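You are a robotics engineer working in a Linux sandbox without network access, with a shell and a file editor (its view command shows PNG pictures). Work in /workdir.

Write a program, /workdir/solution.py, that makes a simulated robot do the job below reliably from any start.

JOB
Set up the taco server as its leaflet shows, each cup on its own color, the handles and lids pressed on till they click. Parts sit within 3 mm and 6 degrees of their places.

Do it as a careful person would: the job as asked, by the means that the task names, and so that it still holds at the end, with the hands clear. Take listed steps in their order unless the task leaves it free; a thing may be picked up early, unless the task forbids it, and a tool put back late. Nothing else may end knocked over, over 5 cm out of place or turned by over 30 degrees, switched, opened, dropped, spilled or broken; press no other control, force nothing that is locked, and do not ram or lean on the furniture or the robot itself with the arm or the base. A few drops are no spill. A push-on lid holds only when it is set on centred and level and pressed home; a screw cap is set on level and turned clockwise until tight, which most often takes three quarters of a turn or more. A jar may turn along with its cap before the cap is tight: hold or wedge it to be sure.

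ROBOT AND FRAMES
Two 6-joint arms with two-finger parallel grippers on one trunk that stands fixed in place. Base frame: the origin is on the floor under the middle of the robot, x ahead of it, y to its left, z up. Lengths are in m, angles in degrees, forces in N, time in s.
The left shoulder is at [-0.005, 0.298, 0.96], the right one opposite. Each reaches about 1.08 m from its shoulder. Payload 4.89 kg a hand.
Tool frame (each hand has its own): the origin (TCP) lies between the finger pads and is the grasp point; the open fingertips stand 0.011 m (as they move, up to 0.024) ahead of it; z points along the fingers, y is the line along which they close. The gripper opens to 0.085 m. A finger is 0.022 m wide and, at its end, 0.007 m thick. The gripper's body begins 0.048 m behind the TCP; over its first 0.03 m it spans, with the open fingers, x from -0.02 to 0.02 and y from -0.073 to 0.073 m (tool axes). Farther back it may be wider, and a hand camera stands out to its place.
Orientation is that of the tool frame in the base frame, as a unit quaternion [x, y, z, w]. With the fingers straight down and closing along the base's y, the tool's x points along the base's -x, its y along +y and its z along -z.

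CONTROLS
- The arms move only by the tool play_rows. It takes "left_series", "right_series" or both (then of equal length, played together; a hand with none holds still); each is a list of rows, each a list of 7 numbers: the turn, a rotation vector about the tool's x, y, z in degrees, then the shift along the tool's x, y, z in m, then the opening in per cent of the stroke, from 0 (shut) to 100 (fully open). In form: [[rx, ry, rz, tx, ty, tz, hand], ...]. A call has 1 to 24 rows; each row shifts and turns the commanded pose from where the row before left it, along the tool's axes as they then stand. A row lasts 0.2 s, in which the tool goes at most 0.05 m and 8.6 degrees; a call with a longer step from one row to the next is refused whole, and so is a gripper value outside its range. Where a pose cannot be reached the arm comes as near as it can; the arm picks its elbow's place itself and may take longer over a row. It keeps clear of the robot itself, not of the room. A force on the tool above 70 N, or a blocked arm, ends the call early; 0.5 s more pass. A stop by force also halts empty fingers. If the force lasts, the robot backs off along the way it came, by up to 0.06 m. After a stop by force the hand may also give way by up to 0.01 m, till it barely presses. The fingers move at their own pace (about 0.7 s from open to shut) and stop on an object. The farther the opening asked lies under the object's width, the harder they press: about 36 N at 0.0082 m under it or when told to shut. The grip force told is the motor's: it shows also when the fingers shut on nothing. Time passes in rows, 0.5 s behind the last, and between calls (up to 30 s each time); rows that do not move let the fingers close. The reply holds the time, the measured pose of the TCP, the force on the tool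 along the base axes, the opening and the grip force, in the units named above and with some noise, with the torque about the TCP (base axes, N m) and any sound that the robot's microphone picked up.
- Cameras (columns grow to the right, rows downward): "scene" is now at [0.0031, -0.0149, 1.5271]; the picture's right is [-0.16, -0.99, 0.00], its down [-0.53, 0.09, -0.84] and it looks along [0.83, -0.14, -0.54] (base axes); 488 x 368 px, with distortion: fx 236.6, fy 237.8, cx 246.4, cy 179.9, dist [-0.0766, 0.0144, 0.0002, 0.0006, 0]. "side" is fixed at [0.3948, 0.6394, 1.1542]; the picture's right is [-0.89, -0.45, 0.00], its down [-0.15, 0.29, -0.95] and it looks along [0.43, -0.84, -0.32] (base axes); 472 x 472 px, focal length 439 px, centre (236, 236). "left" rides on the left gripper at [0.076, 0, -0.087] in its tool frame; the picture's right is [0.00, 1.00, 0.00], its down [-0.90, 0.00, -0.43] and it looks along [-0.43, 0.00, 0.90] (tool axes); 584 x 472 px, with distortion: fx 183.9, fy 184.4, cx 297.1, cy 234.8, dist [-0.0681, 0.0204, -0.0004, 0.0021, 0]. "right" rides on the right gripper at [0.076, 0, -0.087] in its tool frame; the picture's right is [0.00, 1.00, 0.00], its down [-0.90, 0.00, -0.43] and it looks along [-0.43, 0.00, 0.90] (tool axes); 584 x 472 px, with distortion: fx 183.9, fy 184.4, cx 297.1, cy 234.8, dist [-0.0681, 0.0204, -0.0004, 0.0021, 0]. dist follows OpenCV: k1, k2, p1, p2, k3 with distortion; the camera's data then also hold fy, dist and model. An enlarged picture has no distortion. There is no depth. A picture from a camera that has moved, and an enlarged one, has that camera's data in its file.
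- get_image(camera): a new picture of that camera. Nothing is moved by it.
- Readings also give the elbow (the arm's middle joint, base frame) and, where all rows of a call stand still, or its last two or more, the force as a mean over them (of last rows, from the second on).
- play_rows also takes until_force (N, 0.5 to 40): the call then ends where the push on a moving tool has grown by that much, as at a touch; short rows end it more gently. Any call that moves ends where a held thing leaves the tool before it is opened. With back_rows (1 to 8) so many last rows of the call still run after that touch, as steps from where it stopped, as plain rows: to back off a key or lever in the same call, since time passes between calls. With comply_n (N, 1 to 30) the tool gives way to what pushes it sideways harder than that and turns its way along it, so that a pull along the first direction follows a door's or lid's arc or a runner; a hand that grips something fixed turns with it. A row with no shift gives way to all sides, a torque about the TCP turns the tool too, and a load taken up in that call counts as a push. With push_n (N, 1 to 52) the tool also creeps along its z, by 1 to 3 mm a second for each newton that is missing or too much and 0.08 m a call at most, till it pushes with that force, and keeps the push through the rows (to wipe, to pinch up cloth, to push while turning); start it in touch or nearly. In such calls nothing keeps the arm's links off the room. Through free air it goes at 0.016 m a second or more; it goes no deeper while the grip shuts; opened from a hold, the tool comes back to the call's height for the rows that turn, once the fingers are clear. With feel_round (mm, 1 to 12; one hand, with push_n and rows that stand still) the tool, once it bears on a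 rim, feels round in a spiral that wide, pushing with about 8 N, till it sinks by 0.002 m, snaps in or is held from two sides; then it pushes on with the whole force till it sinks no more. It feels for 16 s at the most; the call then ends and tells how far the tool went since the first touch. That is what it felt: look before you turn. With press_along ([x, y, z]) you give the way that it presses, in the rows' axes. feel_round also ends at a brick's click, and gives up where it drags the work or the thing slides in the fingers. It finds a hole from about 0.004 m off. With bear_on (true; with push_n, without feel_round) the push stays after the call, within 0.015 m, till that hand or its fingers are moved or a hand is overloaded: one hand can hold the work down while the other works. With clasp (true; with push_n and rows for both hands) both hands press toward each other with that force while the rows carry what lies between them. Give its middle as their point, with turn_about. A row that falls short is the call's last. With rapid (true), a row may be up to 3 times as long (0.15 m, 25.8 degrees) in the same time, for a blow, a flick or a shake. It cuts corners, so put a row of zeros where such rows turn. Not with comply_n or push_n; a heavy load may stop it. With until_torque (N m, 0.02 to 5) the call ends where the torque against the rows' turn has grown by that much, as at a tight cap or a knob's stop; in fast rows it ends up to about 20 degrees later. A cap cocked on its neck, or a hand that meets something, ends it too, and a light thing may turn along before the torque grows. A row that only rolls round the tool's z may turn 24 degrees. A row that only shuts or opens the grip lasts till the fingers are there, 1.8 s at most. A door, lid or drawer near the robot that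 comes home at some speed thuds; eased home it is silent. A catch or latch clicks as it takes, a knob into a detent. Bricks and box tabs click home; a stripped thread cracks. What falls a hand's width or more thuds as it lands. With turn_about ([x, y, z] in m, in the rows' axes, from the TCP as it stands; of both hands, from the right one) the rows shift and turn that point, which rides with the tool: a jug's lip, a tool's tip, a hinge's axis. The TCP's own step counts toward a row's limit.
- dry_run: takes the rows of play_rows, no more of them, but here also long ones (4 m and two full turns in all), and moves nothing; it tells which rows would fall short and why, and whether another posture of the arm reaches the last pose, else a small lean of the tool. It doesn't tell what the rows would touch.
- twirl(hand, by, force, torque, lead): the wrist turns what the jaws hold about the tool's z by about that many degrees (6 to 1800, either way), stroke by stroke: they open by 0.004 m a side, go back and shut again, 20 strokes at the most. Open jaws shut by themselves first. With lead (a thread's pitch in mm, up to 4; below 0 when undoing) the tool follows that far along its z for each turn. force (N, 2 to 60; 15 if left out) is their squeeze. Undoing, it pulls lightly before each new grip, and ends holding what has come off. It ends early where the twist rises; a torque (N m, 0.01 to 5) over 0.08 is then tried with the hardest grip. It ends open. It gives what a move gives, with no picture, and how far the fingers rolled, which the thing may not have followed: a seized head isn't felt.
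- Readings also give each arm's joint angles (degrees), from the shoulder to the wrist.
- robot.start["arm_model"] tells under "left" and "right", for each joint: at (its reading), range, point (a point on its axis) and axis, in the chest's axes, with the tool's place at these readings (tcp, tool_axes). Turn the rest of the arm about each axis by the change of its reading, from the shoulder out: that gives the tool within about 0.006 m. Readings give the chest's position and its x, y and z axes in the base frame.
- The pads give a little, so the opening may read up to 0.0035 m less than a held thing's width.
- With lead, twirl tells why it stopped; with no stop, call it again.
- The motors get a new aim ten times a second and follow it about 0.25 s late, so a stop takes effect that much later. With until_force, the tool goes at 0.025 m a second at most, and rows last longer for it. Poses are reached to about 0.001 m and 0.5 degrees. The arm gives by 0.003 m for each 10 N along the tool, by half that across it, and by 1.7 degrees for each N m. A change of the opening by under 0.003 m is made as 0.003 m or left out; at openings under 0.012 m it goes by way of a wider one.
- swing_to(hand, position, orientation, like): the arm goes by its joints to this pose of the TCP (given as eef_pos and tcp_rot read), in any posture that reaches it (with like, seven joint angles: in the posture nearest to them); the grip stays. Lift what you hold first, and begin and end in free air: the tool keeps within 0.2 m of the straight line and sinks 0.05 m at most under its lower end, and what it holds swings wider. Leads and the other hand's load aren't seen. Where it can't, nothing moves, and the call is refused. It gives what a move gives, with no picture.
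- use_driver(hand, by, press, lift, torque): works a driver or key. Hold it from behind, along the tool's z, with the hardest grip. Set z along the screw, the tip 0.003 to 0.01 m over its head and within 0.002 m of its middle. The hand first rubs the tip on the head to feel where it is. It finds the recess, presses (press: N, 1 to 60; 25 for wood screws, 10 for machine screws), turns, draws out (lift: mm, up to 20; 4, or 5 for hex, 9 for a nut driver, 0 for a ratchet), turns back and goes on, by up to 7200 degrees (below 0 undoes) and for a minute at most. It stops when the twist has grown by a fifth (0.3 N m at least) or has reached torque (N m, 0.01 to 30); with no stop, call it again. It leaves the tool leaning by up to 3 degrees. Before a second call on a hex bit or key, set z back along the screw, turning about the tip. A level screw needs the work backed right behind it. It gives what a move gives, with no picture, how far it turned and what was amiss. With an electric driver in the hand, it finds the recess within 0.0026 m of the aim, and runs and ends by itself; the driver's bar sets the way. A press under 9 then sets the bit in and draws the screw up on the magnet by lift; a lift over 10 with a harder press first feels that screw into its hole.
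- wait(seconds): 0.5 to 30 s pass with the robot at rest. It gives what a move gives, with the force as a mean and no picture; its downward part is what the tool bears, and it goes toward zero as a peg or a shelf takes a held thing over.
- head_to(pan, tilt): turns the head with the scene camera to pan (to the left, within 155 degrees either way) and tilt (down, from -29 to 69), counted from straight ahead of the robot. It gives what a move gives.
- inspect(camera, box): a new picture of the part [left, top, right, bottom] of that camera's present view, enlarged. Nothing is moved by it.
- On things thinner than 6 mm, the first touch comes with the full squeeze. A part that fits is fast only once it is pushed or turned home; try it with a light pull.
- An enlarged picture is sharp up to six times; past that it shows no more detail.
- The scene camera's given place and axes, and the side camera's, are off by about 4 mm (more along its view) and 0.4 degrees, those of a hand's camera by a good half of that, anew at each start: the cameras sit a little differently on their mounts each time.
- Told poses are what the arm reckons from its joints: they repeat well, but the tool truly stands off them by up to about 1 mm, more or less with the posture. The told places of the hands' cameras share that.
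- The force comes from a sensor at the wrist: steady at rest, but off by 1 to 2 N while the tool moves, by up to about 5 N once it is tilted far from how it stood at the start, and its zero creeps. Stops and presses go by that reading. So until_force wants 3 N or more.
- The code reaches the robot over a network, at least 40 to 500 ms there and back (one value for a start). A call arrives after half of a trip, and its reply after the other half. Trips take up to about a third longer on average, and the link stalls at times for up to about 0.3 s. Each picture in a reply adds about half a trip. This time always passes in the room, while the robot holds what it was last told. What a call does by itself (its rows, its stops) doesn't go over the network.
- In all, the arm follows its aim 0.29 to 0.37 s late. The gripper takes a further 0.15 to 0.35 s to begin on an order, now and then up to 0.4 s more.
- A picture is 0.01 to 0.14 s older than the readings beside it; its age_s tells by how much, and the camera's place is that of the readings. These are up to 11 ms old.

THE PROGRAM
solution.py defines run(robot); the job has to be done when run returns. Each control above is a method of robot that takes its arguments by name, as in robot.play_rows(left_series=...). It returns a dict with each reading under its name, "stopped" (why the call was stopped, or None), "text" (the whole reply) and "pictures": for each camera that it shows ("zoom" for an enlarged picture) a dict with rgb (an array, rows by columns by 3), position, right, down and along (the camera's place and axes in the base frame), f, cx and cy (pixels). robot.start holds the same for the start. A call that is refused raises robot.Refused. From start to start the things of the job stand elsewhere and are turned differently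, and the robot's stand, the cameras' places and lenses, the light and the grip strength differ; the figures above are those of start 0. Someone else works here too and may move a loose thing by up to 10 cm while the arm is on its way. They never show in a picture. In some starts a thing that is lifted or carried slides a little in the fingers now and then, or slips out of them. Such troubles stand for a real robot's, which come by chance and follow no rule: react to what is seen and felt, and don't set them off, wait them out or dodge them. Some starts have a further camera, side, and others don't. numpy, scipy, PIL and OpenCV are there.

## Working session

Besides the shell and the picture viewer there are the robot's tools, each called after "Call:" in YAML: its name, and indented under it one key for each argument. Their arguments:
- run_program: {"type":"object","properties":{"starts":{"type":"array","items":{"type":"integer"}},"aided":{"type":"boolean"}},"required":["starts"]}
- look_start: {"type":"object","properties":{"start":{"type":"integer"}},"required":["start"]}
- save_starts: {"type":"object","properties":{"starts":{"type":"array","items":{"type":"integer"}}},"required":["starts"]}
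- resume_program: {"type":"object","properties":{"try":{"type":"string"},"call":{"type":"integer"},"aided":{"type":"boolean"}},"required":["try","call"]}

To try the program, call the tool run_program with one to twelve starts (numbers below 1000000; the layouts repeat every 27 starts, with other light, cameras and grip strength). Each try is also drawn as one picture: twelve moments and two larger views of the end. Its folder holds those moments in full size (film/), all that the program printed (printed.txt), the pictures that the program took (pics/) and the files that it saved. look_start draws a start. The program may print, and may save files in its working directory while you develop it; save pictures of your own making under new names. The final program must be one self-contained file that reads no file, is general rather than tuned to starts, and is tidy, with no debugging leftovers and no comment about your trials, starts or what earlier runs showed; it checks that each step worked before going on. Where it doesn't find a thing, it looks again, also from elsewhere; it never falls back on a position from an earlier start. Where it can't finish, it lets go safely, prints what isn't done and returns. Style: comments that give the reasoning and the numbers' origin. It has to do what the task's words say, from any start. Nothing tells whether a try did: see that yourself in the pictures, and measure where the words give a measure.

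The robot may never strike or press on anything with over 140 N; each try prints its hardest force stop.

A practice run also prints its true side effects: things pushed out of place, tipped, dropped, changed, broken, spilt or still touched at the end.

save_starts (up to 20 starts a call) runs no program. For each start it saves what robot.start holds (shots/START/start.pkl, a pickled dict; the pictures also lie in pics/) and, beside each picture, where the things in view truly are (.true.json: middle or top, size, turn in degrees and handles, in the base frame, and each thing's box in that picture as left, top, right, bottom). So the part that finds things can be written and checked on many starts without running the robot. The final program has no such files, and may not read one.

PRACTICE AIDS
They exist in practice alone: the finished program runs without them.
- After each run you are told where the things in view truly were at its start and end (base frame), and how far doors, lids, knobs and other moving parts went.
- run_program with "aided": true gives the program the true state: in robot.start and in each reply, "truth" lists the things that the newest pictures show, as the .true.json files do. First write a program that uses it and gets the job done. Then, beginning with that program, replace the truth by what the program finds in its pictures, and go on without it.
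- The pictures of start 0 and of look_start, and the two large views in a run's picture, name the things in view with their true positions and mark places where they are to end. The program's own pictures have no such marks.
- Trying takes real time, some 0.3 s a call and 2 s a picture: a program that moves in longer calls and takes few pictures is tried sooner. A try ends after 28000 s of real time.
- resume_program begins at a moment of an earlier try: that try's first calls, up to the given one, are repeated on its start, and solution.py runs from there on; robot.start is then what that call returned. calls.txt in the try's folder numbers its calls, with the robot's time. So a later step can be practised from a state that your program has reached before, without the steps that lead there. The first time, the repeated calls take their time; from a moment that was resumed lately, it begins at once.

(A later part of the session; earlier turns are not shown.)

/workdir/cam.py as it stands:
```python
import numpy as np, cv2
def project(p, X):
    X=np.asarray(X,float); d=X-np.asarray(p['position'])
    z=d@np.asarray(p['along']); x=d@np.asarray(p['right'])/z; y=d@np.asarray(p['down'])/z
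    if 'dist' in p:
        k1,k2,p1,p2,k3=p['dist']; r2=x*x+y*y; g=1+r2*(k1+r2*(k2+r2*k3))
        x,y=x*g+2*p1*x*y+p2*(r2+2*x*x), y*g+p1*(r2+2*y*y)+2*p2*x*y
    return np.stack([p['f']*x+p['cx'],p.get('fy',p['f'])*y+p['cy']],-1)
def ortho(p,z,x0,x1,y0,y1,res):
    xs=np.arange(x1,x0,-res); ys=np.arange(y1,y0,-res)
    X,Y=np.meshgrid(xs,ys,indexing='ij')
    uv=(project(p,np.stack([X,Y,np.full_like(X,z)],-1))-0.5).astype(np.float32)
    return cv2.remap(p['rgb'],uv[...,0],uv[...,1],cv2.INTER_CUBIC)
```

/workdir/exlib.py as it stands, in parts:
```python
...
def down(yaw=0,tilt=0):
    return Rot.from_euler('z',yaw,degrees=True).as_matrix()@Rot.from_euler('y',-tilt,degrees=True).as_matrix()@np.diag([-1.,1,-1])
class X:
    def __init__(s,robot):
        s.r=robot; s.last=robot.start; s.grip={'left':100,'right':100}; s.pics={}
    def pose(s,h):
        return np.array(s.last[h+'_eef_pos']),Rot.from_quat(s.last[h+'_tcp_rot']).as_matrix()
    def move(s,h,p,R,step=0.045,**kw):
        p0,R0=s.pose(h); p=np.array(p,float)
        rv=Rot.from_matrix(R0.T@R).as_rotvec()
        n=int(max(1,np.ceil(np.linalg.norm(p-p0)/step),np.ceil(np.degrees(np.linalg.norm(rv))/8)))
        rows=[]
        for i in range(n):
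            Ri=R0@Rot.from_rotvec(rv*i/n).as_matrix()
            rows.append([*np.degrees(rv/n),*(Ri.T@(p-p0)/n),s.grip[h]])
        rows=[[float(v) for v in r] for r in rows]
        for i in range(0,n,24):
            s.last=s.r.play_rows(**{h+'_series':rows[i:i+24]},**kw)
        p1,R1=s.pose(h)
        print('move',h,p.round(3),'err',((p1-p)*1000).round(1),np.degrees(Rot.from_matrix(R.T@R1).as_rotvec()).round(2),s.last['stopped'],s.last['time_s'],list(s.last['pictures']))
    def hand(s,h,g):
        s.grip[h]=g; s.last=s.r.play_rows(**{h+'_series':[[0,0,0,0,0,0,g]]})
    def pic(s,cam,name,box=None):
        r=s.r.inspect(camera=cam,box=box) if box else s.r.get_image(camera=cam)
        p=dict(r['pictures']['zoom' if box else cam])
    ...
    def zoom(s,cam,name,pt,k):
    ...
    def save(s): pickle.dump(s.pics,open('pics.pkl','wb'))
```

Call:
run_program:
  starts: [4]
  aided: true

```text
start 4: the program ran to its end; ended at 38 s after 30 calls; force stops 0; side effects: none; picture: runs/004_start4/film.png
truly, at the start (base frame, m): taco server base middle [0.733, -0.266, 0.75], turned -87.0 degrees; rack divider middle [0.706, 0.072, 0.77], turned -75.0 degrees; rack divider middle [0.715, 0.037, 0.77], turned -75.0 degrees; rack divider middle [0.725, 0.002, 0.77], turned -75.0 degrees; rack divider middle [0.734, -0.033, 0.77], turned -75.0 degrees; taco shell middle [0.911, 0.072, 0.775], turned -92.0 degrees; taco shell middle [0.909, 0.018, 0.775], turned -92.0 degrees; taco shell middle [0.906, -0.036, 0.775], turned -92.0 degrees; tie rod middle [0.891, -0.296, 0.766], turned 179.0 degrees; guacamole cup middle [0.725, -0.568, 0.759], turned 124.0 degrees; dip spoon middle [0.93, -0.357, 0.79], turned -91.0 degrees; salsa cup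 middle [0.93, -0.527, 0.759], turned -121.0 degrees; dip spoon middle [0.929, -0.392, 0.79], turned -91.0 degrees; sour cream cup middle [0.821, -0.486, 0.759], turned 11.0 degrees; dip spoon middle [0.929, -0.427, 0.79], turned -91.0 degrees; carrying handle middle [0.933, -0.182, 0.771], turned -1.0 degrees
truly, at the end (base frame, m): taco server base middle [0.733, -0.266, 0.75], turned -87.0 degrees; rack divider middle [0.706, 0.072, 0.77], turned -75.0 degrees; rack divider middle [0.715, 0.037, 0.77], turned -75.0 degrees; rack divider middle [0.725, 0.002, 0.77], turned -75.0 degrees; rack divider middle [0.734, -0.033, 0.77], turned -75.0 degrees; taco shell middle [0.911, 0.072, 0.775], turned -92.0 degrees; taco shell middle [0.909, 0.018, 0.775], turned -92.0 degrees; taco shell middle [0.906, -0.036, 0.775], turned -92.0 degrees; tie rod middle [0.891, -0.296, 0.766], turned 179.0 degrees; guacamole cup middle [0.725, -0.568, 0.759], turned 124.0 degrees; dip spoon middle [0.93, -0.357, 0.79], turned -91.0 degrees; salsa cup middle [0.93, -0.527, 0.759], turned -121.0 degrees; dip spoon middle [0.929, -0.392, 0.79], turned -91.0 degrees; sour cream cup middle [0.821, -0.486, 0.759], turned 11.0 degrees; dip spoon middle [0.929, -0.427, 0.79], turned -91.0 degrees; carrying handle middle [0.933, -0.182, 0.771], turned -1.0 degrees
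der); short by 0.199 m and 0.0 degrees; no clear posture reaches the last pose from here)', 'truth': [{'name': 'taco server base', 'centre': [0.733, -0.266, 0.75], 'size': [0.324, 0.2, 0.02], 'yaw': -87.0, 'tilt': 0, 'foot_top_z': [0.74, 0.76]}, {'name': 'rack divider', 'centre': [0.706, 0.072, 0.77], 'size': [0.006, 0.156, 0.052], 'yaw': -75.0, 'tilt': 0, 'foot_top_z': [0.744, 0.796]}, {'name': 'rack divider', 'centre': [0.715, 0.037, 0.77], 'size': [0.006, 0.156, 0.052], 'yaw': -75.0, 'tilt': 0, 'foot_top_z': [0.744, 0.796]}, {'name': 'rack divider', 'centre': [0.725, 0.002, 0.77], 'size': [0.006, 0.156, 0.052], 'yaw': -75.0, 'tilt': 0, 'foot_top_z': [0.744, 0.796]}, {'name': 'rack divider', 'centre': [0.734, -0.033, 0.77], 'size': [0.006, 0.156, 0.052], 'yaw': -75.0, 'tilt': 0, 'foot_top_z': [0.744, 0.796]}, {'name': 'taco shell', 'centre': [0.911, 0.072, 0.775], 'size': [0.035, 0.122, 0.055], 'yaw': -92.0, 'tilt': 0, 'foot_top_z': [0.748, 0.803]}, {'name': 'taco shell', 'centre': [0.909, 0.018, 0.775], 'size': [0.035, 0.122, 0.055], 'yaw': -92.0, 'tilt': 0, 'foot_top_z': [0.748, 0.803]}, {'name': 'taco shell', 'centre': [0.906, -0.036, 0.775], 'size': [0.035, 0.122, 0.055], 'yaw': -92.0, 'tilt': 0, 'foot_top_z': [0.748, 0.803]}, {'name': 'tie rod', 'centre': [0.891, -0.296, 0.766], 'size': [0.016, 0.016, 0.162], 'yaw': 179.0, 'tilt': 90, 'foot_top_z': [0.758, 0.774]}, {'name': 'guacamole cup', 'centre': [0.725, -0.568, 0.759], 'size': [0.054, 0.054, 0.038], 'yaw': 124.0, 'tilt': 0, 'foot_top_z': [0.74, 0.778]}, {'name': 'dip spoon', 'centre': [0.93, -0.357, 0.79], 'size': [0.022, 0.008, 0.093], 'yaw': -91.0, 'tilt': 0, 'foot_top_z': [0.743, 0.836]}, {'name': 'salsa cup', 'centre': [0.93, -0.527, 0.759], 'size': [0.054, 0.054, 0.038], 'yaw': -121.0, 'tilt': 0, 'foot_top_z':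 [0.74, 0.778]}, {'name': 'dip spoon', 'centre': [0.929, -0.392, 0.79], 'size': [0.022, 0.008, 0.093], 'yaw': -91.0, 'tilt': 0, 'foot_top_z': [0.743, 0.836]}, {'name': 'sour cream cup', 'centre': [0.821, -0.486, 0.759], 'size': [0.054, 0.054, 0.038], 'yaw': 11.0, 'tilt': 0, 'foot_top_z': [0.74, 0.778]}, {'name': 'dip spoon', 'centre': [0.929, -0.427, 0.79], 'size': [0.022, 0.008, 0.093], 'yaw': -91.0, 'tilt': 0, 'foot_top_z': [0.743, 0.836]}, {'name': 'carrying handle', 'centre': [0.933, -0.182, 0.771], 'size': [0.015, 0.079, 0.051], 'yaw': -1.0, 'tilt': 0, 'foot_top_z': [0.746, 0.797]}], 'pictures': {}}
move left [0.85 0.05 1.  ] err [ 0.6 -0.3  0.7] [-0.11  0.    0.  ] None 37.3 []
```

```bash
cd /workdir; cut -c1-600 runs/004_start4/printed.txt; cat > mont.py <<'E'
import sys,pickle,numpy as np,cv2
from PIL import Image
def mont(ims,cols,out='pics/m.png',names=None):
    H=max(i.shape[0] for i in ims);W=max(i.shape[1] for i in ims)
    rows=-(-len(ims)//cols); M=np.zeros((rows*H,cols*W,3),np.uint8)
    for k,i in enumerate(ims):
        if i.ndim==2: i=np.dstack([i]*3)
        i=np.ascontiguousarray(i.astype(np.uint8)).copy()
        if names: cv2.putText(i,str(names[k]),(4,14),0,0.5,(255,255,0),1)
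        M[k//cols*H:k//cols*H+i.shape[0],k%cols*W:k%cols*W+i.shape[1]]=i
    Image.fromarray(M).save(out)
if __name__=='__main__':
    P=pickle.load(open(sys.argv[1]+'/pics.pkl','rb'))
    n=sys.argv[3:] or list(P)
    mont([P[k]['rgb'] for k in n],int(sys.argv[2]),names=n)
E
python3 mont.py runs/004_start4 3 base_a base_b base90 handle spoons rod div cups divtop
```

```text
move left [0.5  0.4  1.05] err [-0.5  0.1  0.1] [0. 0. 0.] None 2.5 []
time_s: 2.5
left_eef_pos: [0.4995, 0.4001, 1.0501]
left_tcp_rot: [0.0, 1.0, 0.0, 0.0]
left_wrist_force: [0.3, 0.0, -0.3]
left_wrist_torque: [0.0, 0.04, -0.01]
left_width: 0.0853
left_gripper_force: 0.0
left_joint angles: [-15.1, -8.5, 0.0, 111.5, 103.0, 90.0, -15.1]
left_elbow: [0.0009, 0.3968, 1.38]
right_eef_pos: [0.6101, -0.4371, 1.0214]
right_tcp_rot: [-0.001, 1.0, 0.0, 0.002]
right_wrist_force: [-0.4, 0.0, 0.4]
right_wrist_torque: [0.02, -0.04, 0.0]
right_width: 0.0853
right_gripper_force: 0.2
right_joint angles: [-15.9, 8.0, 0.0, 99.4, 107.6, 89.9, -16.0]
right_elbow: [0.1189, -0.4288, 1.3808]
left joints allow a turn about the tool's z of: [160.0, -190.0]
chest position: [-0.0001, -0.0001, 0.96]
chest axes: [[1.0, 0.0001, 0.0], [-0.0001, 1.0, 0.0], [0.0, 0.0, 1.0]]
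head pan, tilt: [-16.6, 44.2]
move right [ 0.8   -0.266  0.95 ] err [ 0.  -0.8  0.5] [-0.11 -0.11 -0.11] None 5.4 []
taken dict_keys(['stopped', 'text', 'taken', 'truth', 'pictures'])
move right [ 0.8   -0.266  0.88 ] err [-0.4  0.6 -0.5] [-0.11  0.11 -0.11] None 7.9 []
move right [ 0.733 -0.19   0.95 ] err [0.4 0.2 0.4] [0.   0.16 0.4 ] None 11.6 []
move right [ 0.733 -0.34   0.95 ] err [1.  0.4 0.2] [0.11 0.11 0.  ] None 15.1 []
move right [ 0.733 -0.34   0.95 ] err [-0.1  0.1  0.2] [0.16 0.32 0.  ] None 18.3 []
move right [ 0.86 -0.3   0.9 ] err [-0.1  0.5 -0.6] [0.46 0.23 0.  ] None 21.7 []
move right [ 0.73 -0.12  0.86] err [-0.5 -0.9 -0.1] [ 0.26 -0.04 -0.38] None 25.8 []
move right [ 0.73 -0.12  0.95] err [ 0.3 -0.5  0.5] [ 0.08 -0.24  0.16] None 27.4 []
move right [ 0.88 -0.6   1.  ] err [0.4 0.  0.3] [0.   0.23 0.11] None 30.6 []
time_s: 32.9
left_eef_pos: [0.4998, 0.4, 1.0501]
left_tcp_rot: [0.0, 1.0, 0.001, 0.0]
left_wrist_force: [0.0, 0.3, -0.4]
left_mean force: [-0.2, 0.28, -0.32]
left_wrist_torque: [-0.04, 0.0, -0.01]
left_width: 0.0853
left_gripper_force: 0.1
left_joint angles: [-15.0, -8.4, 0.0, 111.4, 103.0, 90.1, -15.0]
left_elbow: [0.002, 0.397, 1.3801]
right_eef_pos: [0.8805, -0.5997, 1.0]
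right_tcp_rot: [0.0, 1.0, -0.001, -0.002]
right_wrist_force: [-0.3, 0.4, 0.2]
right_mean force: [-0.43, 0.7, 0.04]
right_wrist_torque: [-0.07, -0.03, -0.02]
right_width: 0.0169
right_gripper_force: 0.0
right_joint angles: [-21.5, 52.8, 0.0, 33.4, 86.1, 90.2, -21.5]
right_elbow: [0.378, -0.5379, 1.2171]
right joints allow a turn about the tool's z of: [190.0, -150.0]
chest position: [-0.0001, -0.0001, 0.96]
chest axes: [[1.0, 0.0, 0.0], [0.0, 1.0, 0.0], [0.0, 0.0, 1.0]]
head pan, tilt: [-16.6, 44.2]
{'stopped': None, 'text': 'right hand would fall short: row 1 (row 1: joint 3 at its end (1 is at the shoulder); short by 0.199 m and 0.0 degrees; no clear posture reaches the last pose from here)', 'right hand would fall short': 'row 1 (row 1: joint 3 at its end (1 is at the shoulder); short by 0.199 m and 0.0 degrees; no clear posture reaches the last pose from here)', 'truth': [{'name': 'taco server base', 'centre': [0.733, -0.266, 0.75], 'size': [0.324, 0.2, 0.02], 'yaw': -87.0, 'tilt': 0, 'foot_top_z': [0.74, 0.76]}, {'name': 'rack divider', 'centre': [0.706, 0.072, 0.77], 'size': [0.006,
move left [0.85 0.05 1.  ] err [ 0.6 -0.3  0.7] [-0.11  0.    0.  ] None 37.3 []
```

View /workdir/pics/m.png

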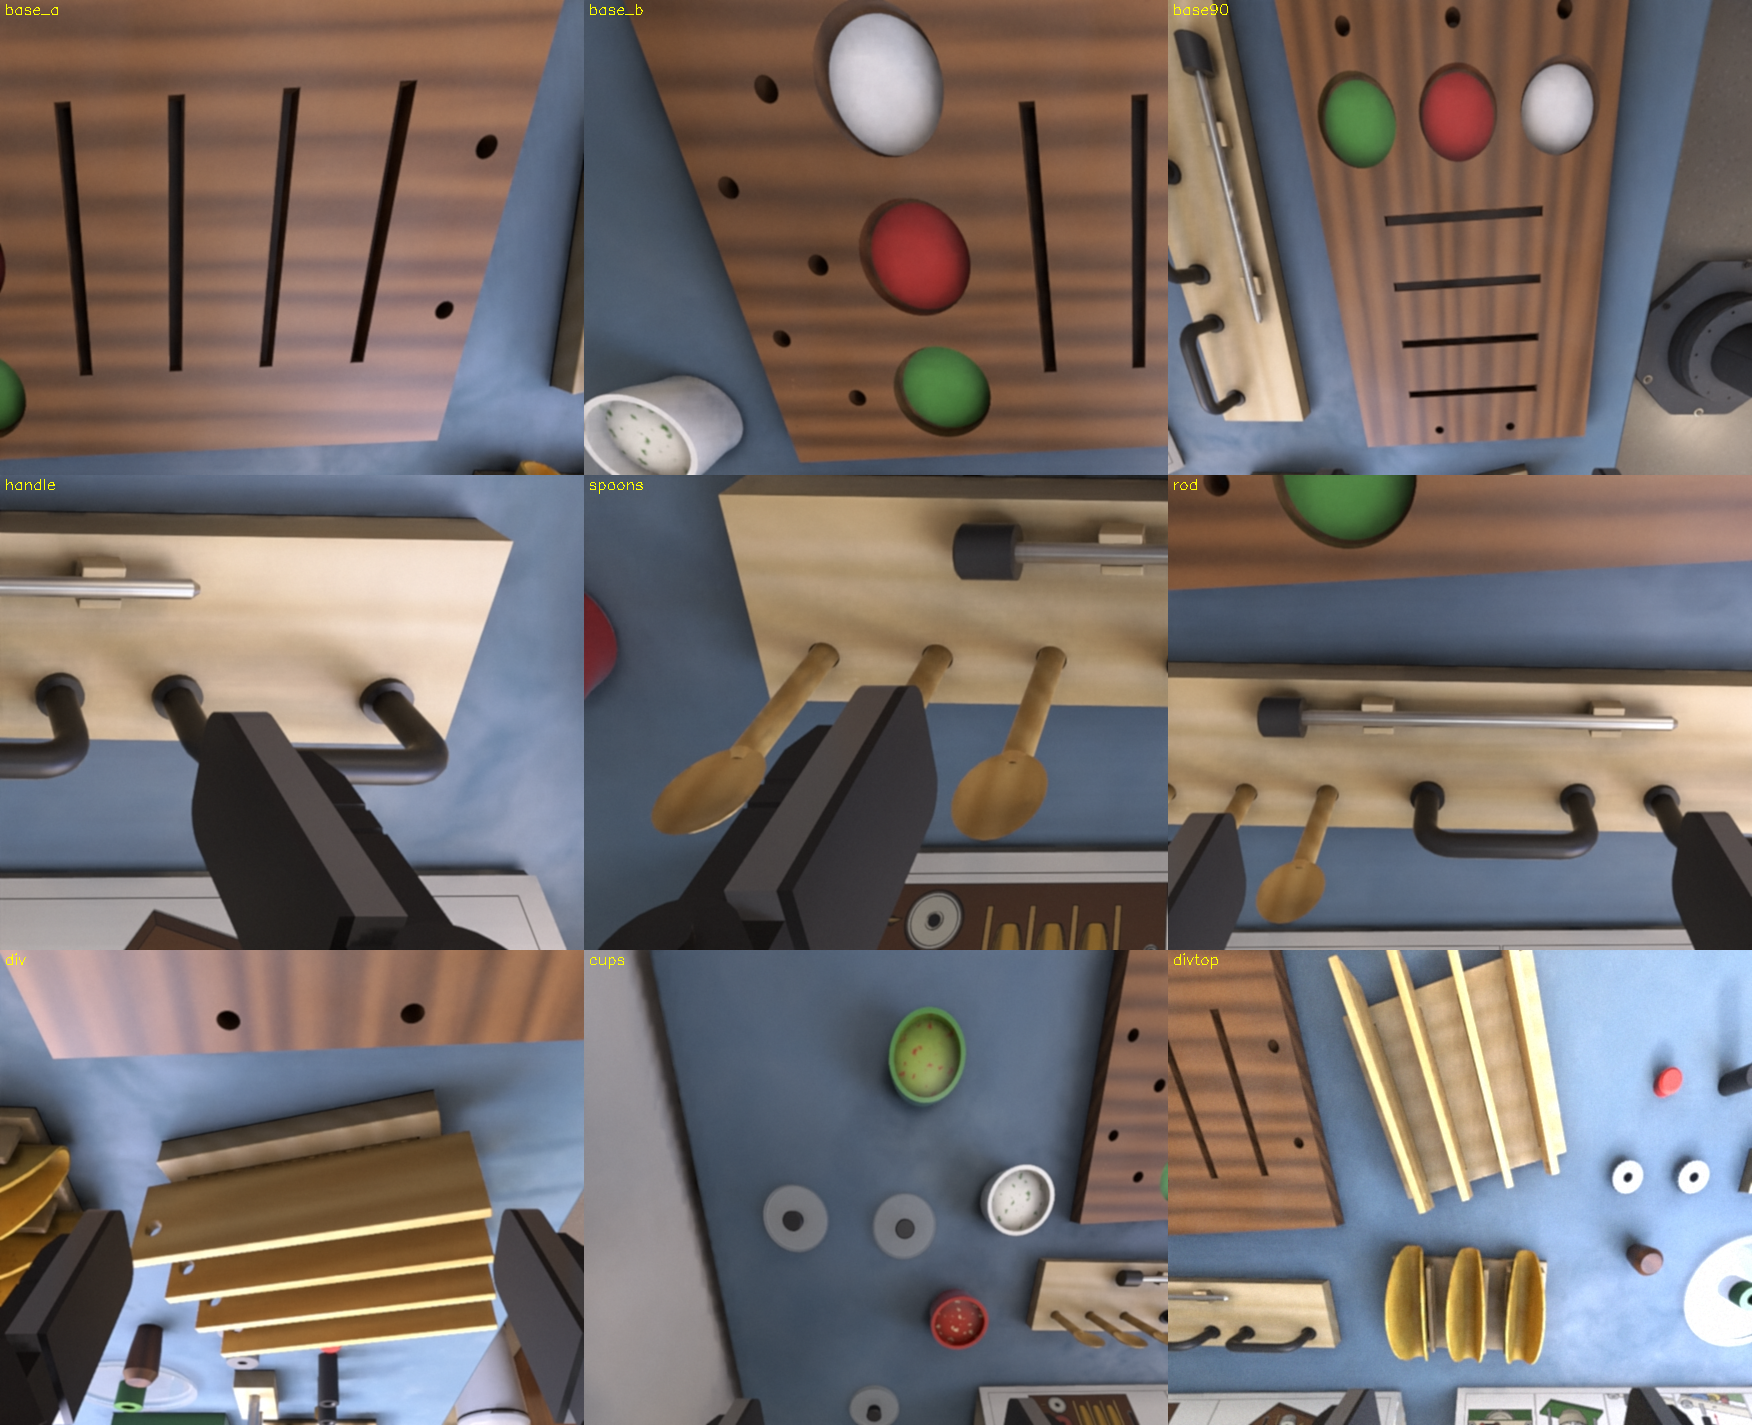

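```bash
cd /workdir; python3 mont.py runs/004_start4 3 full2 fing100 fing20 hand hand2; cp pics/m.png pics/m2.png
cat >> cam.py <<'E'
def plane(p,O,U,V,u0,u1,v0,v1,res,grid=0.01):
    us=np.arange(u0,u1,res); vs=np.arange(v1,v0,-res)
    uu,vv=np.meshgrid(us,vs)
    X=np.asarray(O)+uu[...,None]*np.asarray(U)+vv[...,None]*np.asarray(V)
    uv=(project(p,X)-0.5).astype(np.float32)
    im=cv2.remap(p['rgb'],uv[...,0],uv[...,1],cv2.INTER_CUBIC)
    if grid:
        for u in np.arange(np.ceil(u0/grid)*grid,u1,grid):
            for v in np.arange(np.ceil(v0/grid)*grid,v1,grid):
                c=(int(round((u-u0)/res)),int(round((v1-v)/res)))
                big=abs(u/0.05-round(u/0.05))<1e-3 or abs(v/0.05-round(v/0.05))<1e-3
                zero=abs(u)<1e-6 or abs(v)<1e-6
                cv2.circle(im,c,1,(255,0,0) if zero else (255,255,0) if big else (0,255,255),-1)
    return im
def ax(yaw):
    a=np.radians(yaw); return np.array([np.cos(a),np.sin(a),0]),np.array([-np.sin(a),np.cos(a),0])
E
python3 -c "
import pickle
from cam import *; from mont import mont
P=pickle.load(open('runs/004_start4/pics.pkl','rb'))
U,V=ax(-87)
mont([plane(P['base'],[0.733,-0.266,0.76],U,V,-0.175,0.175,-0.11,0.11,0.00025)],1)
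print({k:v for k,v in P['handle'].items() if k not in('rgb','truth')})
"
```

```text
{'position': array([ 0.7843, -0.2974,  0.9866]), 'right': array([ 0.0022,  1.    , -0.0056]), 'down': array([9.031e-01, 4.000e-04, 4.294e-01]), 'along': array([ 0.4294, -0.006 , -0.903 ]), 'f': 878.4, 'cx': -109.6, 'cy': 94.4, 'age_s': 0.044, 'tcp': (array([ 0.8599, -0.2995,  0.8994]), array([[-9.99992000e-01, -1.59996800e-05, -3.99992000e-03],
       [ 1.59996800e-05,  9.99968001e-01, -7.99984000e-03],
       [ 3.99992000e-03, -7.99984000e-03, -9.99960001e-01]])), 'width': 0.0853, 'q': [-0.9, 48.7, 0.0, 55.9, 104.4, 90.4, -0.9], 'cam': 'right'}
```

View /workdir/pics/m.png

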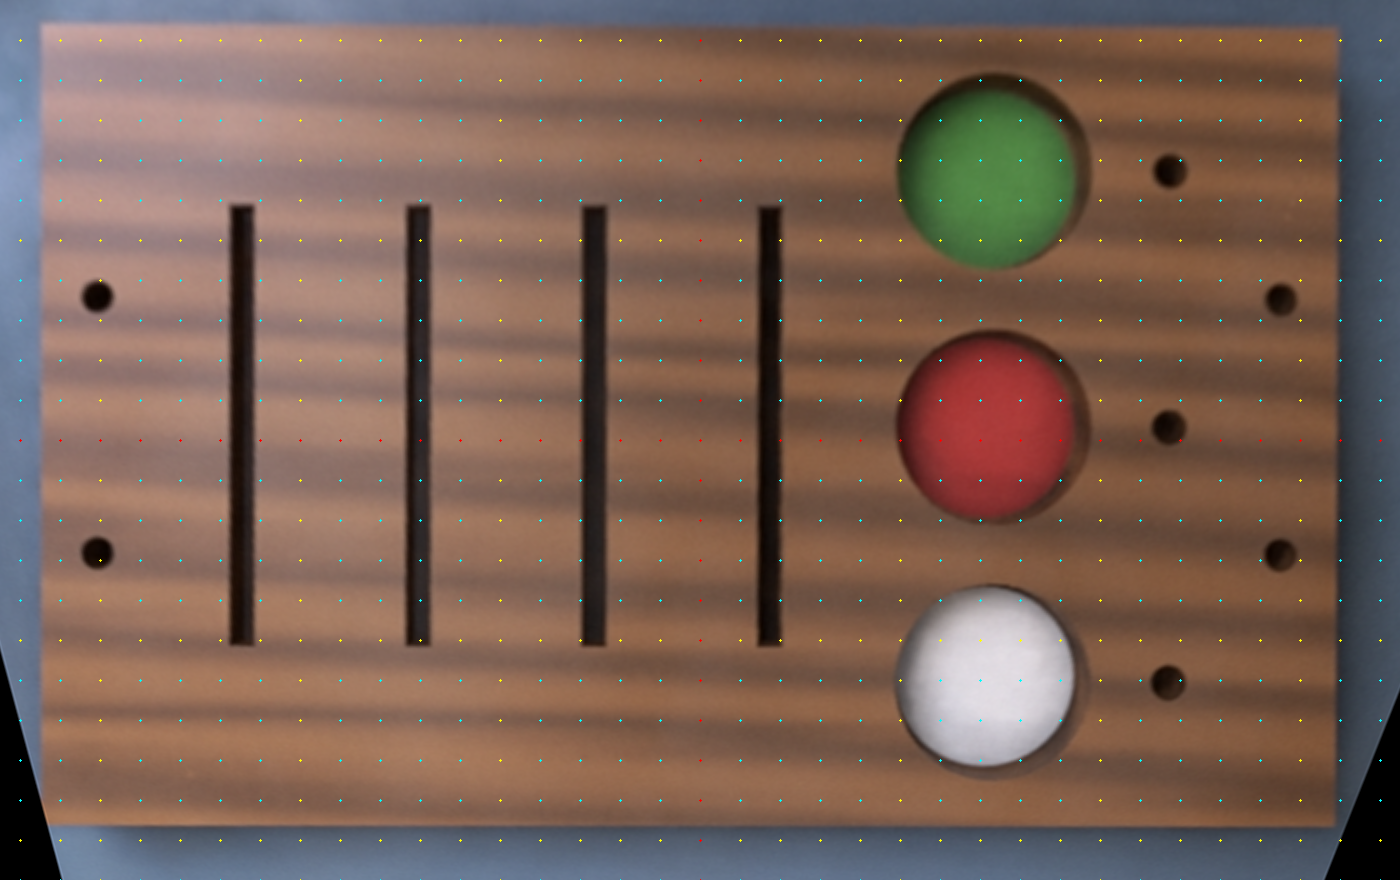

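View /workdir/pics/m2.png

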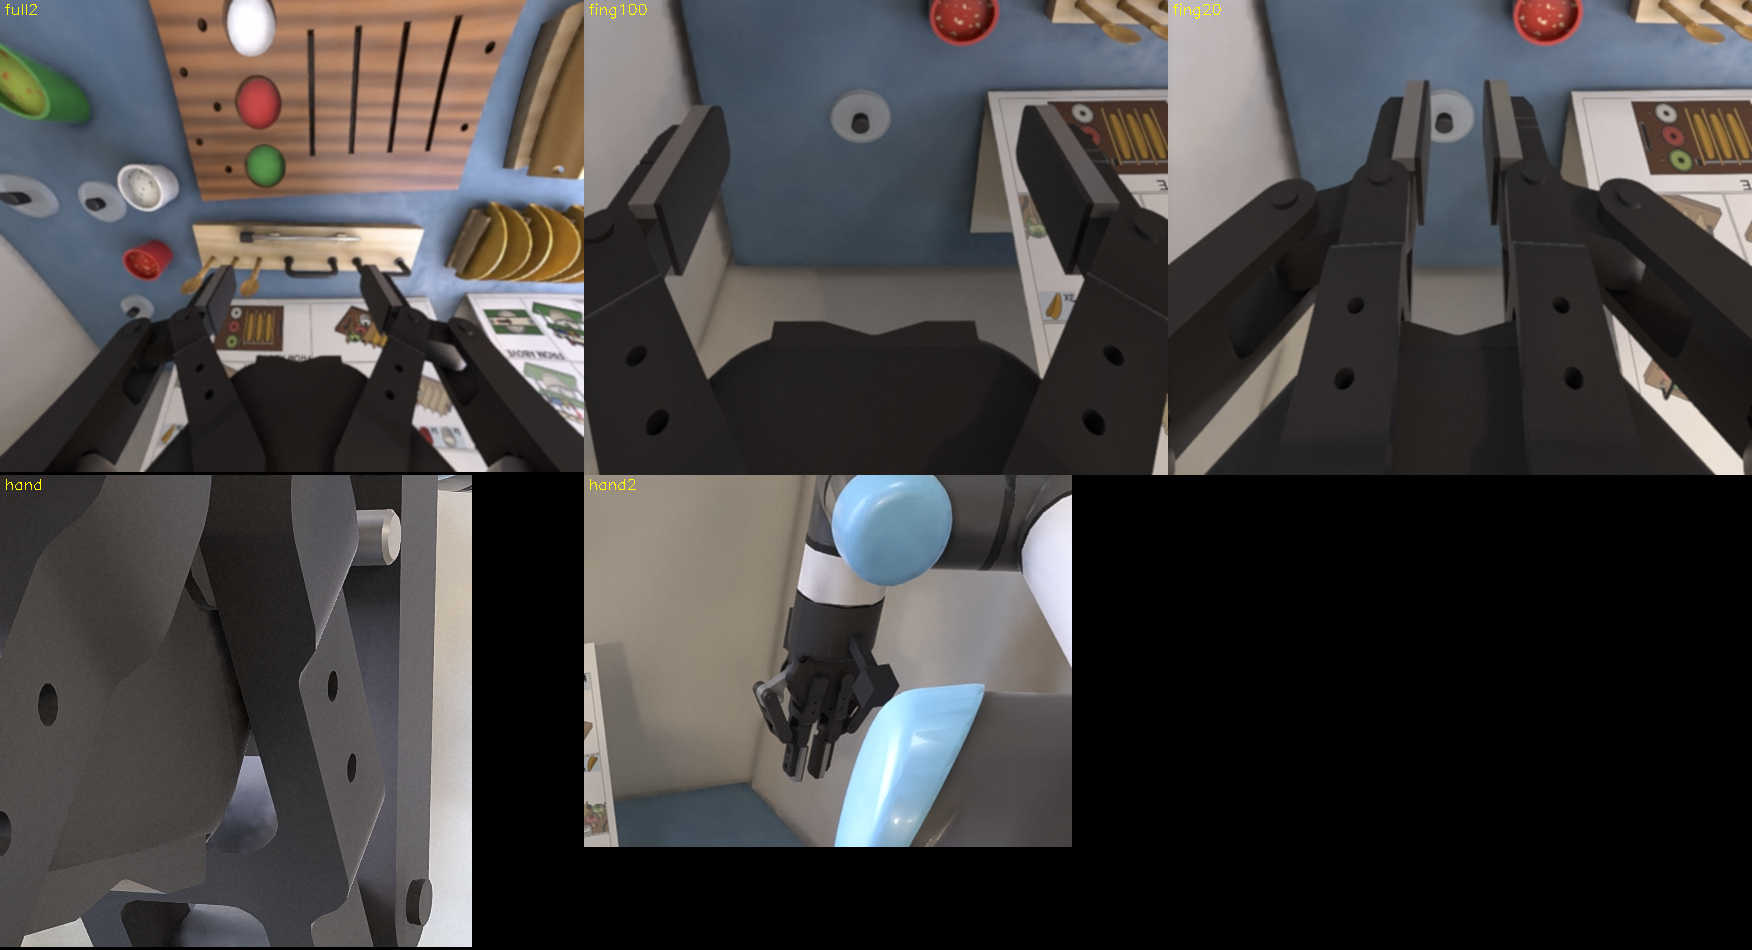

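```bash
cd /workdir; cat >> cam.py <<'E'
def back(p,u,v,z):
    d=np.asarray(p['along'])+(u-p['cx'])/p['f']*np.asarray(p['right'])+(v-p['cy'])/p['f']*np.asarray(p['down'])
    return p['position']+d*(z-p['position'][2])/d[2]
E
python3 -c "
import pickle
from cam import *
P=pickle.load(open('runs/004_start4/pics.pkl','rb'))
p=P['cups'];print(p['rgb'].shape)
print(back(p,904-584,1229-950,0.758),back(p,904-584,1226-950,0.746),back(p,1019-584,1200-950,0.778),back(p,927-584,1055-950,0.778))
"
python3 - <<'E'
s=open('/workdir/exlib.py').read()
s=s.replace("s.pics={}\n","s.pics={}; s.cmd={h:s.pose(h) for h in('left','right')}\n",1)
s=s.replace("p0,R0=s.pose(h); p=np.array(p,float)","p0,R0=s.cmd[h]; p=np.array(p,float); s.cmd[h]=(p,R)")
s=s.replace("        p1,R1=s.pose(h)\n        print('move'","        p1,R1=s.pose(h)\n        if s.last['stopped']: s.cmd[h]=(p1,R1)\n        print('move'")
s=s.replace("s.last['time_s'],list(s.last['pictures']))","s.last['time_s'],s.last[h+'_wrist_force'],s.last[h+'_width'],s.extra())")
s=s.replace("[[0,0,0,0,0,0,g]]})\n","[[0,0,0,0,0,0,g]]})\n        print('hand',g,s.last[h+'_width'],s.last[h+'_gripper_force'],s.last[h+'_wrist_force'],((s.pose(h)[0]-s.cmd[h][0])*1000).round(1),s.extra())\n")
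s+='''    def extra(s): return {k:v for k,v in s.last.items() if k not in s.r.start and 'allow' not in k and 'mean' not in k}
'''
open('/workdir/exlib.py','w').write(s)
E
cat exlib.py > solution.py; cat >> solution.py <<'E'
def run(robot):
    x=X(robot)
    x.move('left',[0.55,0.15,1.05],down())
    x.move('left',[0.55,0.0,1.0],down(-90,80))
    S=np.array([0.55,-0.25,0.96])
    def show(name,p,yaw,op,cl,tilt=0,k=5,dz=-0.03):
        p=np.array(p); R=down(yaw,tilt)
        x.grip['right']=op
        x.move('right',[p[0],p[1],0.92],R)
        x.move('right',p+[0,0,0.04],R)
        x.zoom('right',name+'_pre',p+[0,0,-0.02],2)
        x.move('right',p,R,step=0.01,until_force=6)
        x.hand('right',cl)
        x.move('right',p+[0,0,0.03],R,step=0.01)
        x.move('right',[p[0],p[1],0.92],R)
        x.zoom('right',name+'_in',[p[0],p[1],0.89],2)
        x.move('right',S,down(0,tilt))
        x.zoom('left',name+'_0',S+[0,0,dz],k)
        x.move('right',S,down(90,tilt))
        x.zoom('left',name+'_90',S+[0,0,dz],k)
        x.move('right',[p[0],p[1],0.92],R)
        x.move('right',p+[0,0,0.025],R)
        x.move('right',p+[0,0,-0.002],R,step=0.003,until_force=6)
        x.hand('right',op)
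        x.move('right',[p[0],p[1],0.92],R)
    for yaw in (0,90):
      x.move('right',S,down(yaw))
      for g in (100,50,0):
        x.hand('right',g)
        if yaw or g==0: x.zoom('left',f'g{yaw}_{g}',S+[0,0,0.08],3.2)
    show('div',[0.734,-0.033,0.802],15,28,0)
    show('rod',[0.891,-0.296,0.784],89,20,0)
    show('handle',[0.933,-0.182,0.806],89,30,0,k=8)
    show('spoon',[0.930,-0.357,0.832],89,30,0,k=7,dz=-0.045)
    show('cup',[0.725,-0.568,0.786],0,85,58,k=8)
    show('lid',[0.8405,-0.5745,0.773],90,35,5,k=8)
    show('shell',[0.901,-0.036,0.812],-2,48,36,tilt=15,k=6)
    x.save()
E
```

```text
(475, 584, 3)
[ 0.84772684 -0.57909437  0.758     ] [ 0.84659112 -0.57844706  0.746     ] [ 0.82230564 -0.48588762  0.778     ] [ 0.7268817  -0.56691244  0.778     ]
```

```bash
cd /workdir; sed -i 's/0.8405,-0.5745/0.8455,-0.5795/' solution.py
```

```text
(no output)
```

Call:
run_program:
  starts: [4]

```text
start 4: the program ran to its end; ended at 219 s after 133 calls; force stops 0; side effects: taco shell2 broken; picture: runs/005_start4/film.png
truly, at the start (base frame, m): taco server base middle [0.733, -0.266, 0.75], turned -87.0 degrees; rack divider middle [0.706, 0.072, 0.77], turned -75.0 degrees; rack divider middle [0.715, 0.037, 0.77], turned -75.0 degrees; rack divider middle [0.725, 0.002, 0.77], turned -75.0 degrees; rack divider middle [0.734, -0.033, 0.77], turned -75.0 degrees; taco shell middle [0.911, 0.072, 0.775], turned -92.0 degrees; taco shell middle [0.909, 0.018, 0.775], turned -92.0 degrees; taco shell middle [0.906, -0.036, 0.775], turned -92.0 degrees; tie rod middle [0.891, -0.296, 0.766], turned 179.0 degrees; guacamole cup middle [0.725, -0.568, 0.759], turned 124.0 degrees; dip spoon middle [0.93, -0.357, 0.79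], turned -91.0 degrees; salsa cup middle [0.93, -0.527, 0.759], turned -121.0 degrees; dip spoon middle [0.929, -0.392, 0.79], turned -91.0 degrees; sour cream cup middle [0.821, -0.486, 0.759], turned 11.0 degrees; dip spoon middle [0.929, -0.427, 0.79], turned -91.0 degrees; carrying handle middle [0.933, -0.182, 0.771], turned -1.0 degrees
truly, at the end (base frame, m): taco server base middle [0.733, -0.266, 0.75], turned -87.0 degrees; rack divider middle [0.706, 0.072, 0.77], turned -75.0 degrees; rack divider middle [0.715, 0.037, 0.77], turned -75.0 degrees; rack divider middle [0.725, 0.002, 0.77], turned -75.0 degrees; rack divider middle [0.735, -0.033, 0.77], turned -75.0 degrees; taco shell middle [0.911, 0.072, 0.775], turned -92.0 degrees; taco shell middle [0.909, 0.018, 0.775], turned -92.0 degrees; taco shell middle [-3.0, -5.45, -59.972], turned -92.0 degrees; tie rod middle [0.891, -0.297, 0.766], turned 179.0 degrees; guacamole cup middle [0.725, -0.568, 0.759], turned 124.0 degrees; dip spoon middle [0.931, -0.357, 0.79], turned -91.0 degrees; salsa cup middle [0.93, -0.527, 0.759], turned -121.0 degrees; dip spoon middle [0.929, -0.392, 0.79], turned -91.0 degrees; sour cream cup middle [0.821, -0.486, 0.759], turned 11.0 degrees; dip spoon middle [0.929, -0.427, 0.79], turned -91.0 degrees; carrying handle middle [0.934, -0.182, 0.771], turned -1.0 degrees
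ght [ 0.846 -0.58   0.92 ] err [ 0.8  0.1 -0.2] [-0.16  0.   -0.  ] None 173.2 [0.4, 1.0, -0.3] 0.0177 {}
move right [ 0.55 -0.25  0.96] err [-0.2 -0.5 -0.3] [-0.11  0.   -0.23] None 176.6 [-0.2, 0.5, 0.0] 0.0177 {}
move right [ 0.55 -0.25  0.96] err [ 0.3 -0.6 -0.9] [-0.16  0.   -0.16] None 180.1 [0.4, 0.4, 0.1] 0.0177 {}
move right [ 0.846 -0.58   0.92 ] err [ 1.   0.  -0.1] [ 0.    0.   -0.16] None 183.1 [0.0, 1.2, 0.0] 0.0177 {}
move right [ 0.846 -0.58   0.798] err [ 1.3  0.  -0.5] [ 0.    0.   -0.16] None 184.5 [0.1, 0.6, 0.6] 0.0177 {}
move right [ 0.846 -0.58   0.771] err [1.2 0.1 2.6] [ 0.    0.   -0.16] stopped in row 10 (right hand): the force on the tool changed by as much as was asked; the commanded pose now lies on the row's line, as far along as the tool got 187.6 [0.0, 0.8, 0.8] 0.0177 {'stopped in row 10 (right hand)': "the force on the tool changed by as much as was asked; the commanded pose now lies on the row's line, as far along as the tool got"}
hand 35 0.0296 0.1 [0.2, 1.0, 0.7] [0. 0. 0.] {}
move right [ 0.846 -0.58   0.92 ] err [-0.6  0.4  0.2] [ 0.    0.   -0.16] None 190.5 [0.1, 0.7, -0.1] 0.0296 {}
move right [ 0.901 -0.036  0.92 ] err [ 0.6  0.9 -0.9] [-0.04  0.05 -0.03] None 194.1 [-0.3, 0.7, 0.0] 0.0408 {}
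move right [ 0.901 -0.036  0.852] err [ 0.5  0.6 -0.9] [-0.04  0.05 -0.03] None 195.3 [0.0, 0.7, 0.8] 0.0408 {}
move right [ 0.901 -0.036  0.812] err [ 0.5  0.5 -0.7] [-0.15  0.06 -0.01] None 197.9 [0.5, 1.3, 0.9] 0.0408 {}
hand 36 0.0307 0.0 [0.3, 1.1, 1.0] [ 0.5  0.5 -0.8] {'heard': 'crash'}
move right [ 0.901 -0.036  0.842] err [ 0.5  0.6 -0.8] [-0.15  0.06 -0.01] None 200.9 [0.4, 1.0, -0.6] 0.0307 {}
move right [ 0.901 -0.036  0.92 ] err [ 0.5  0.5 -1. ] [-0.15  0.06 -0.01] None 202.1 [0.1, 1.4, -0.1] 0.0307 {}
move right [ 0.55 -0.25  0.96] err [-0.5  0.5 -0.4] [ 0.11 -0.06 -0.01] None 205.3 [0.1, 1.7, 0.2] 0.0307 {}
move right [ 0.55 -0.25  0.96] err [ 0.3  1.  -0.5] [0.02 0.21 0.16] None 208.7 [0.4, 0.7, -0.5] 0.0307 {}
move right [ 0.901 -0.036  0.92 ] err [ 0.5  0.1 -1.4] [-0.04 -0.06 -0.03] None 212.3 [0.1, 1.4, 0.4] 0.0307 {}
move right [ 0.901 -0.036  0.837] err [ 0.8 -0.1 -0.9] [-0.14 -0.06  0.1 ] None 213.5 [-0.1, 1.0, 1.1] 0.0307 {}
move right [ 0.901 -0.036  0.81 ] err [ 0.8  0.2 -0.9] [-0.14 -0.06  0.1 ] None 216.3 [0.0, 0.7, 0.8] 0.0307 {}
hand 48 0.0408 0.0 [0.2, 0.6, 1.1] [ 0.8  0.1 -1. ] {}
move right [ 0.901 -0.036  0.92 ] err [ 1.   0.  -0.7] [-0.14 -0.06  0.1 ] None 219.1 [-0.6, 1.4, -0.3] 0.0408 {}
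```

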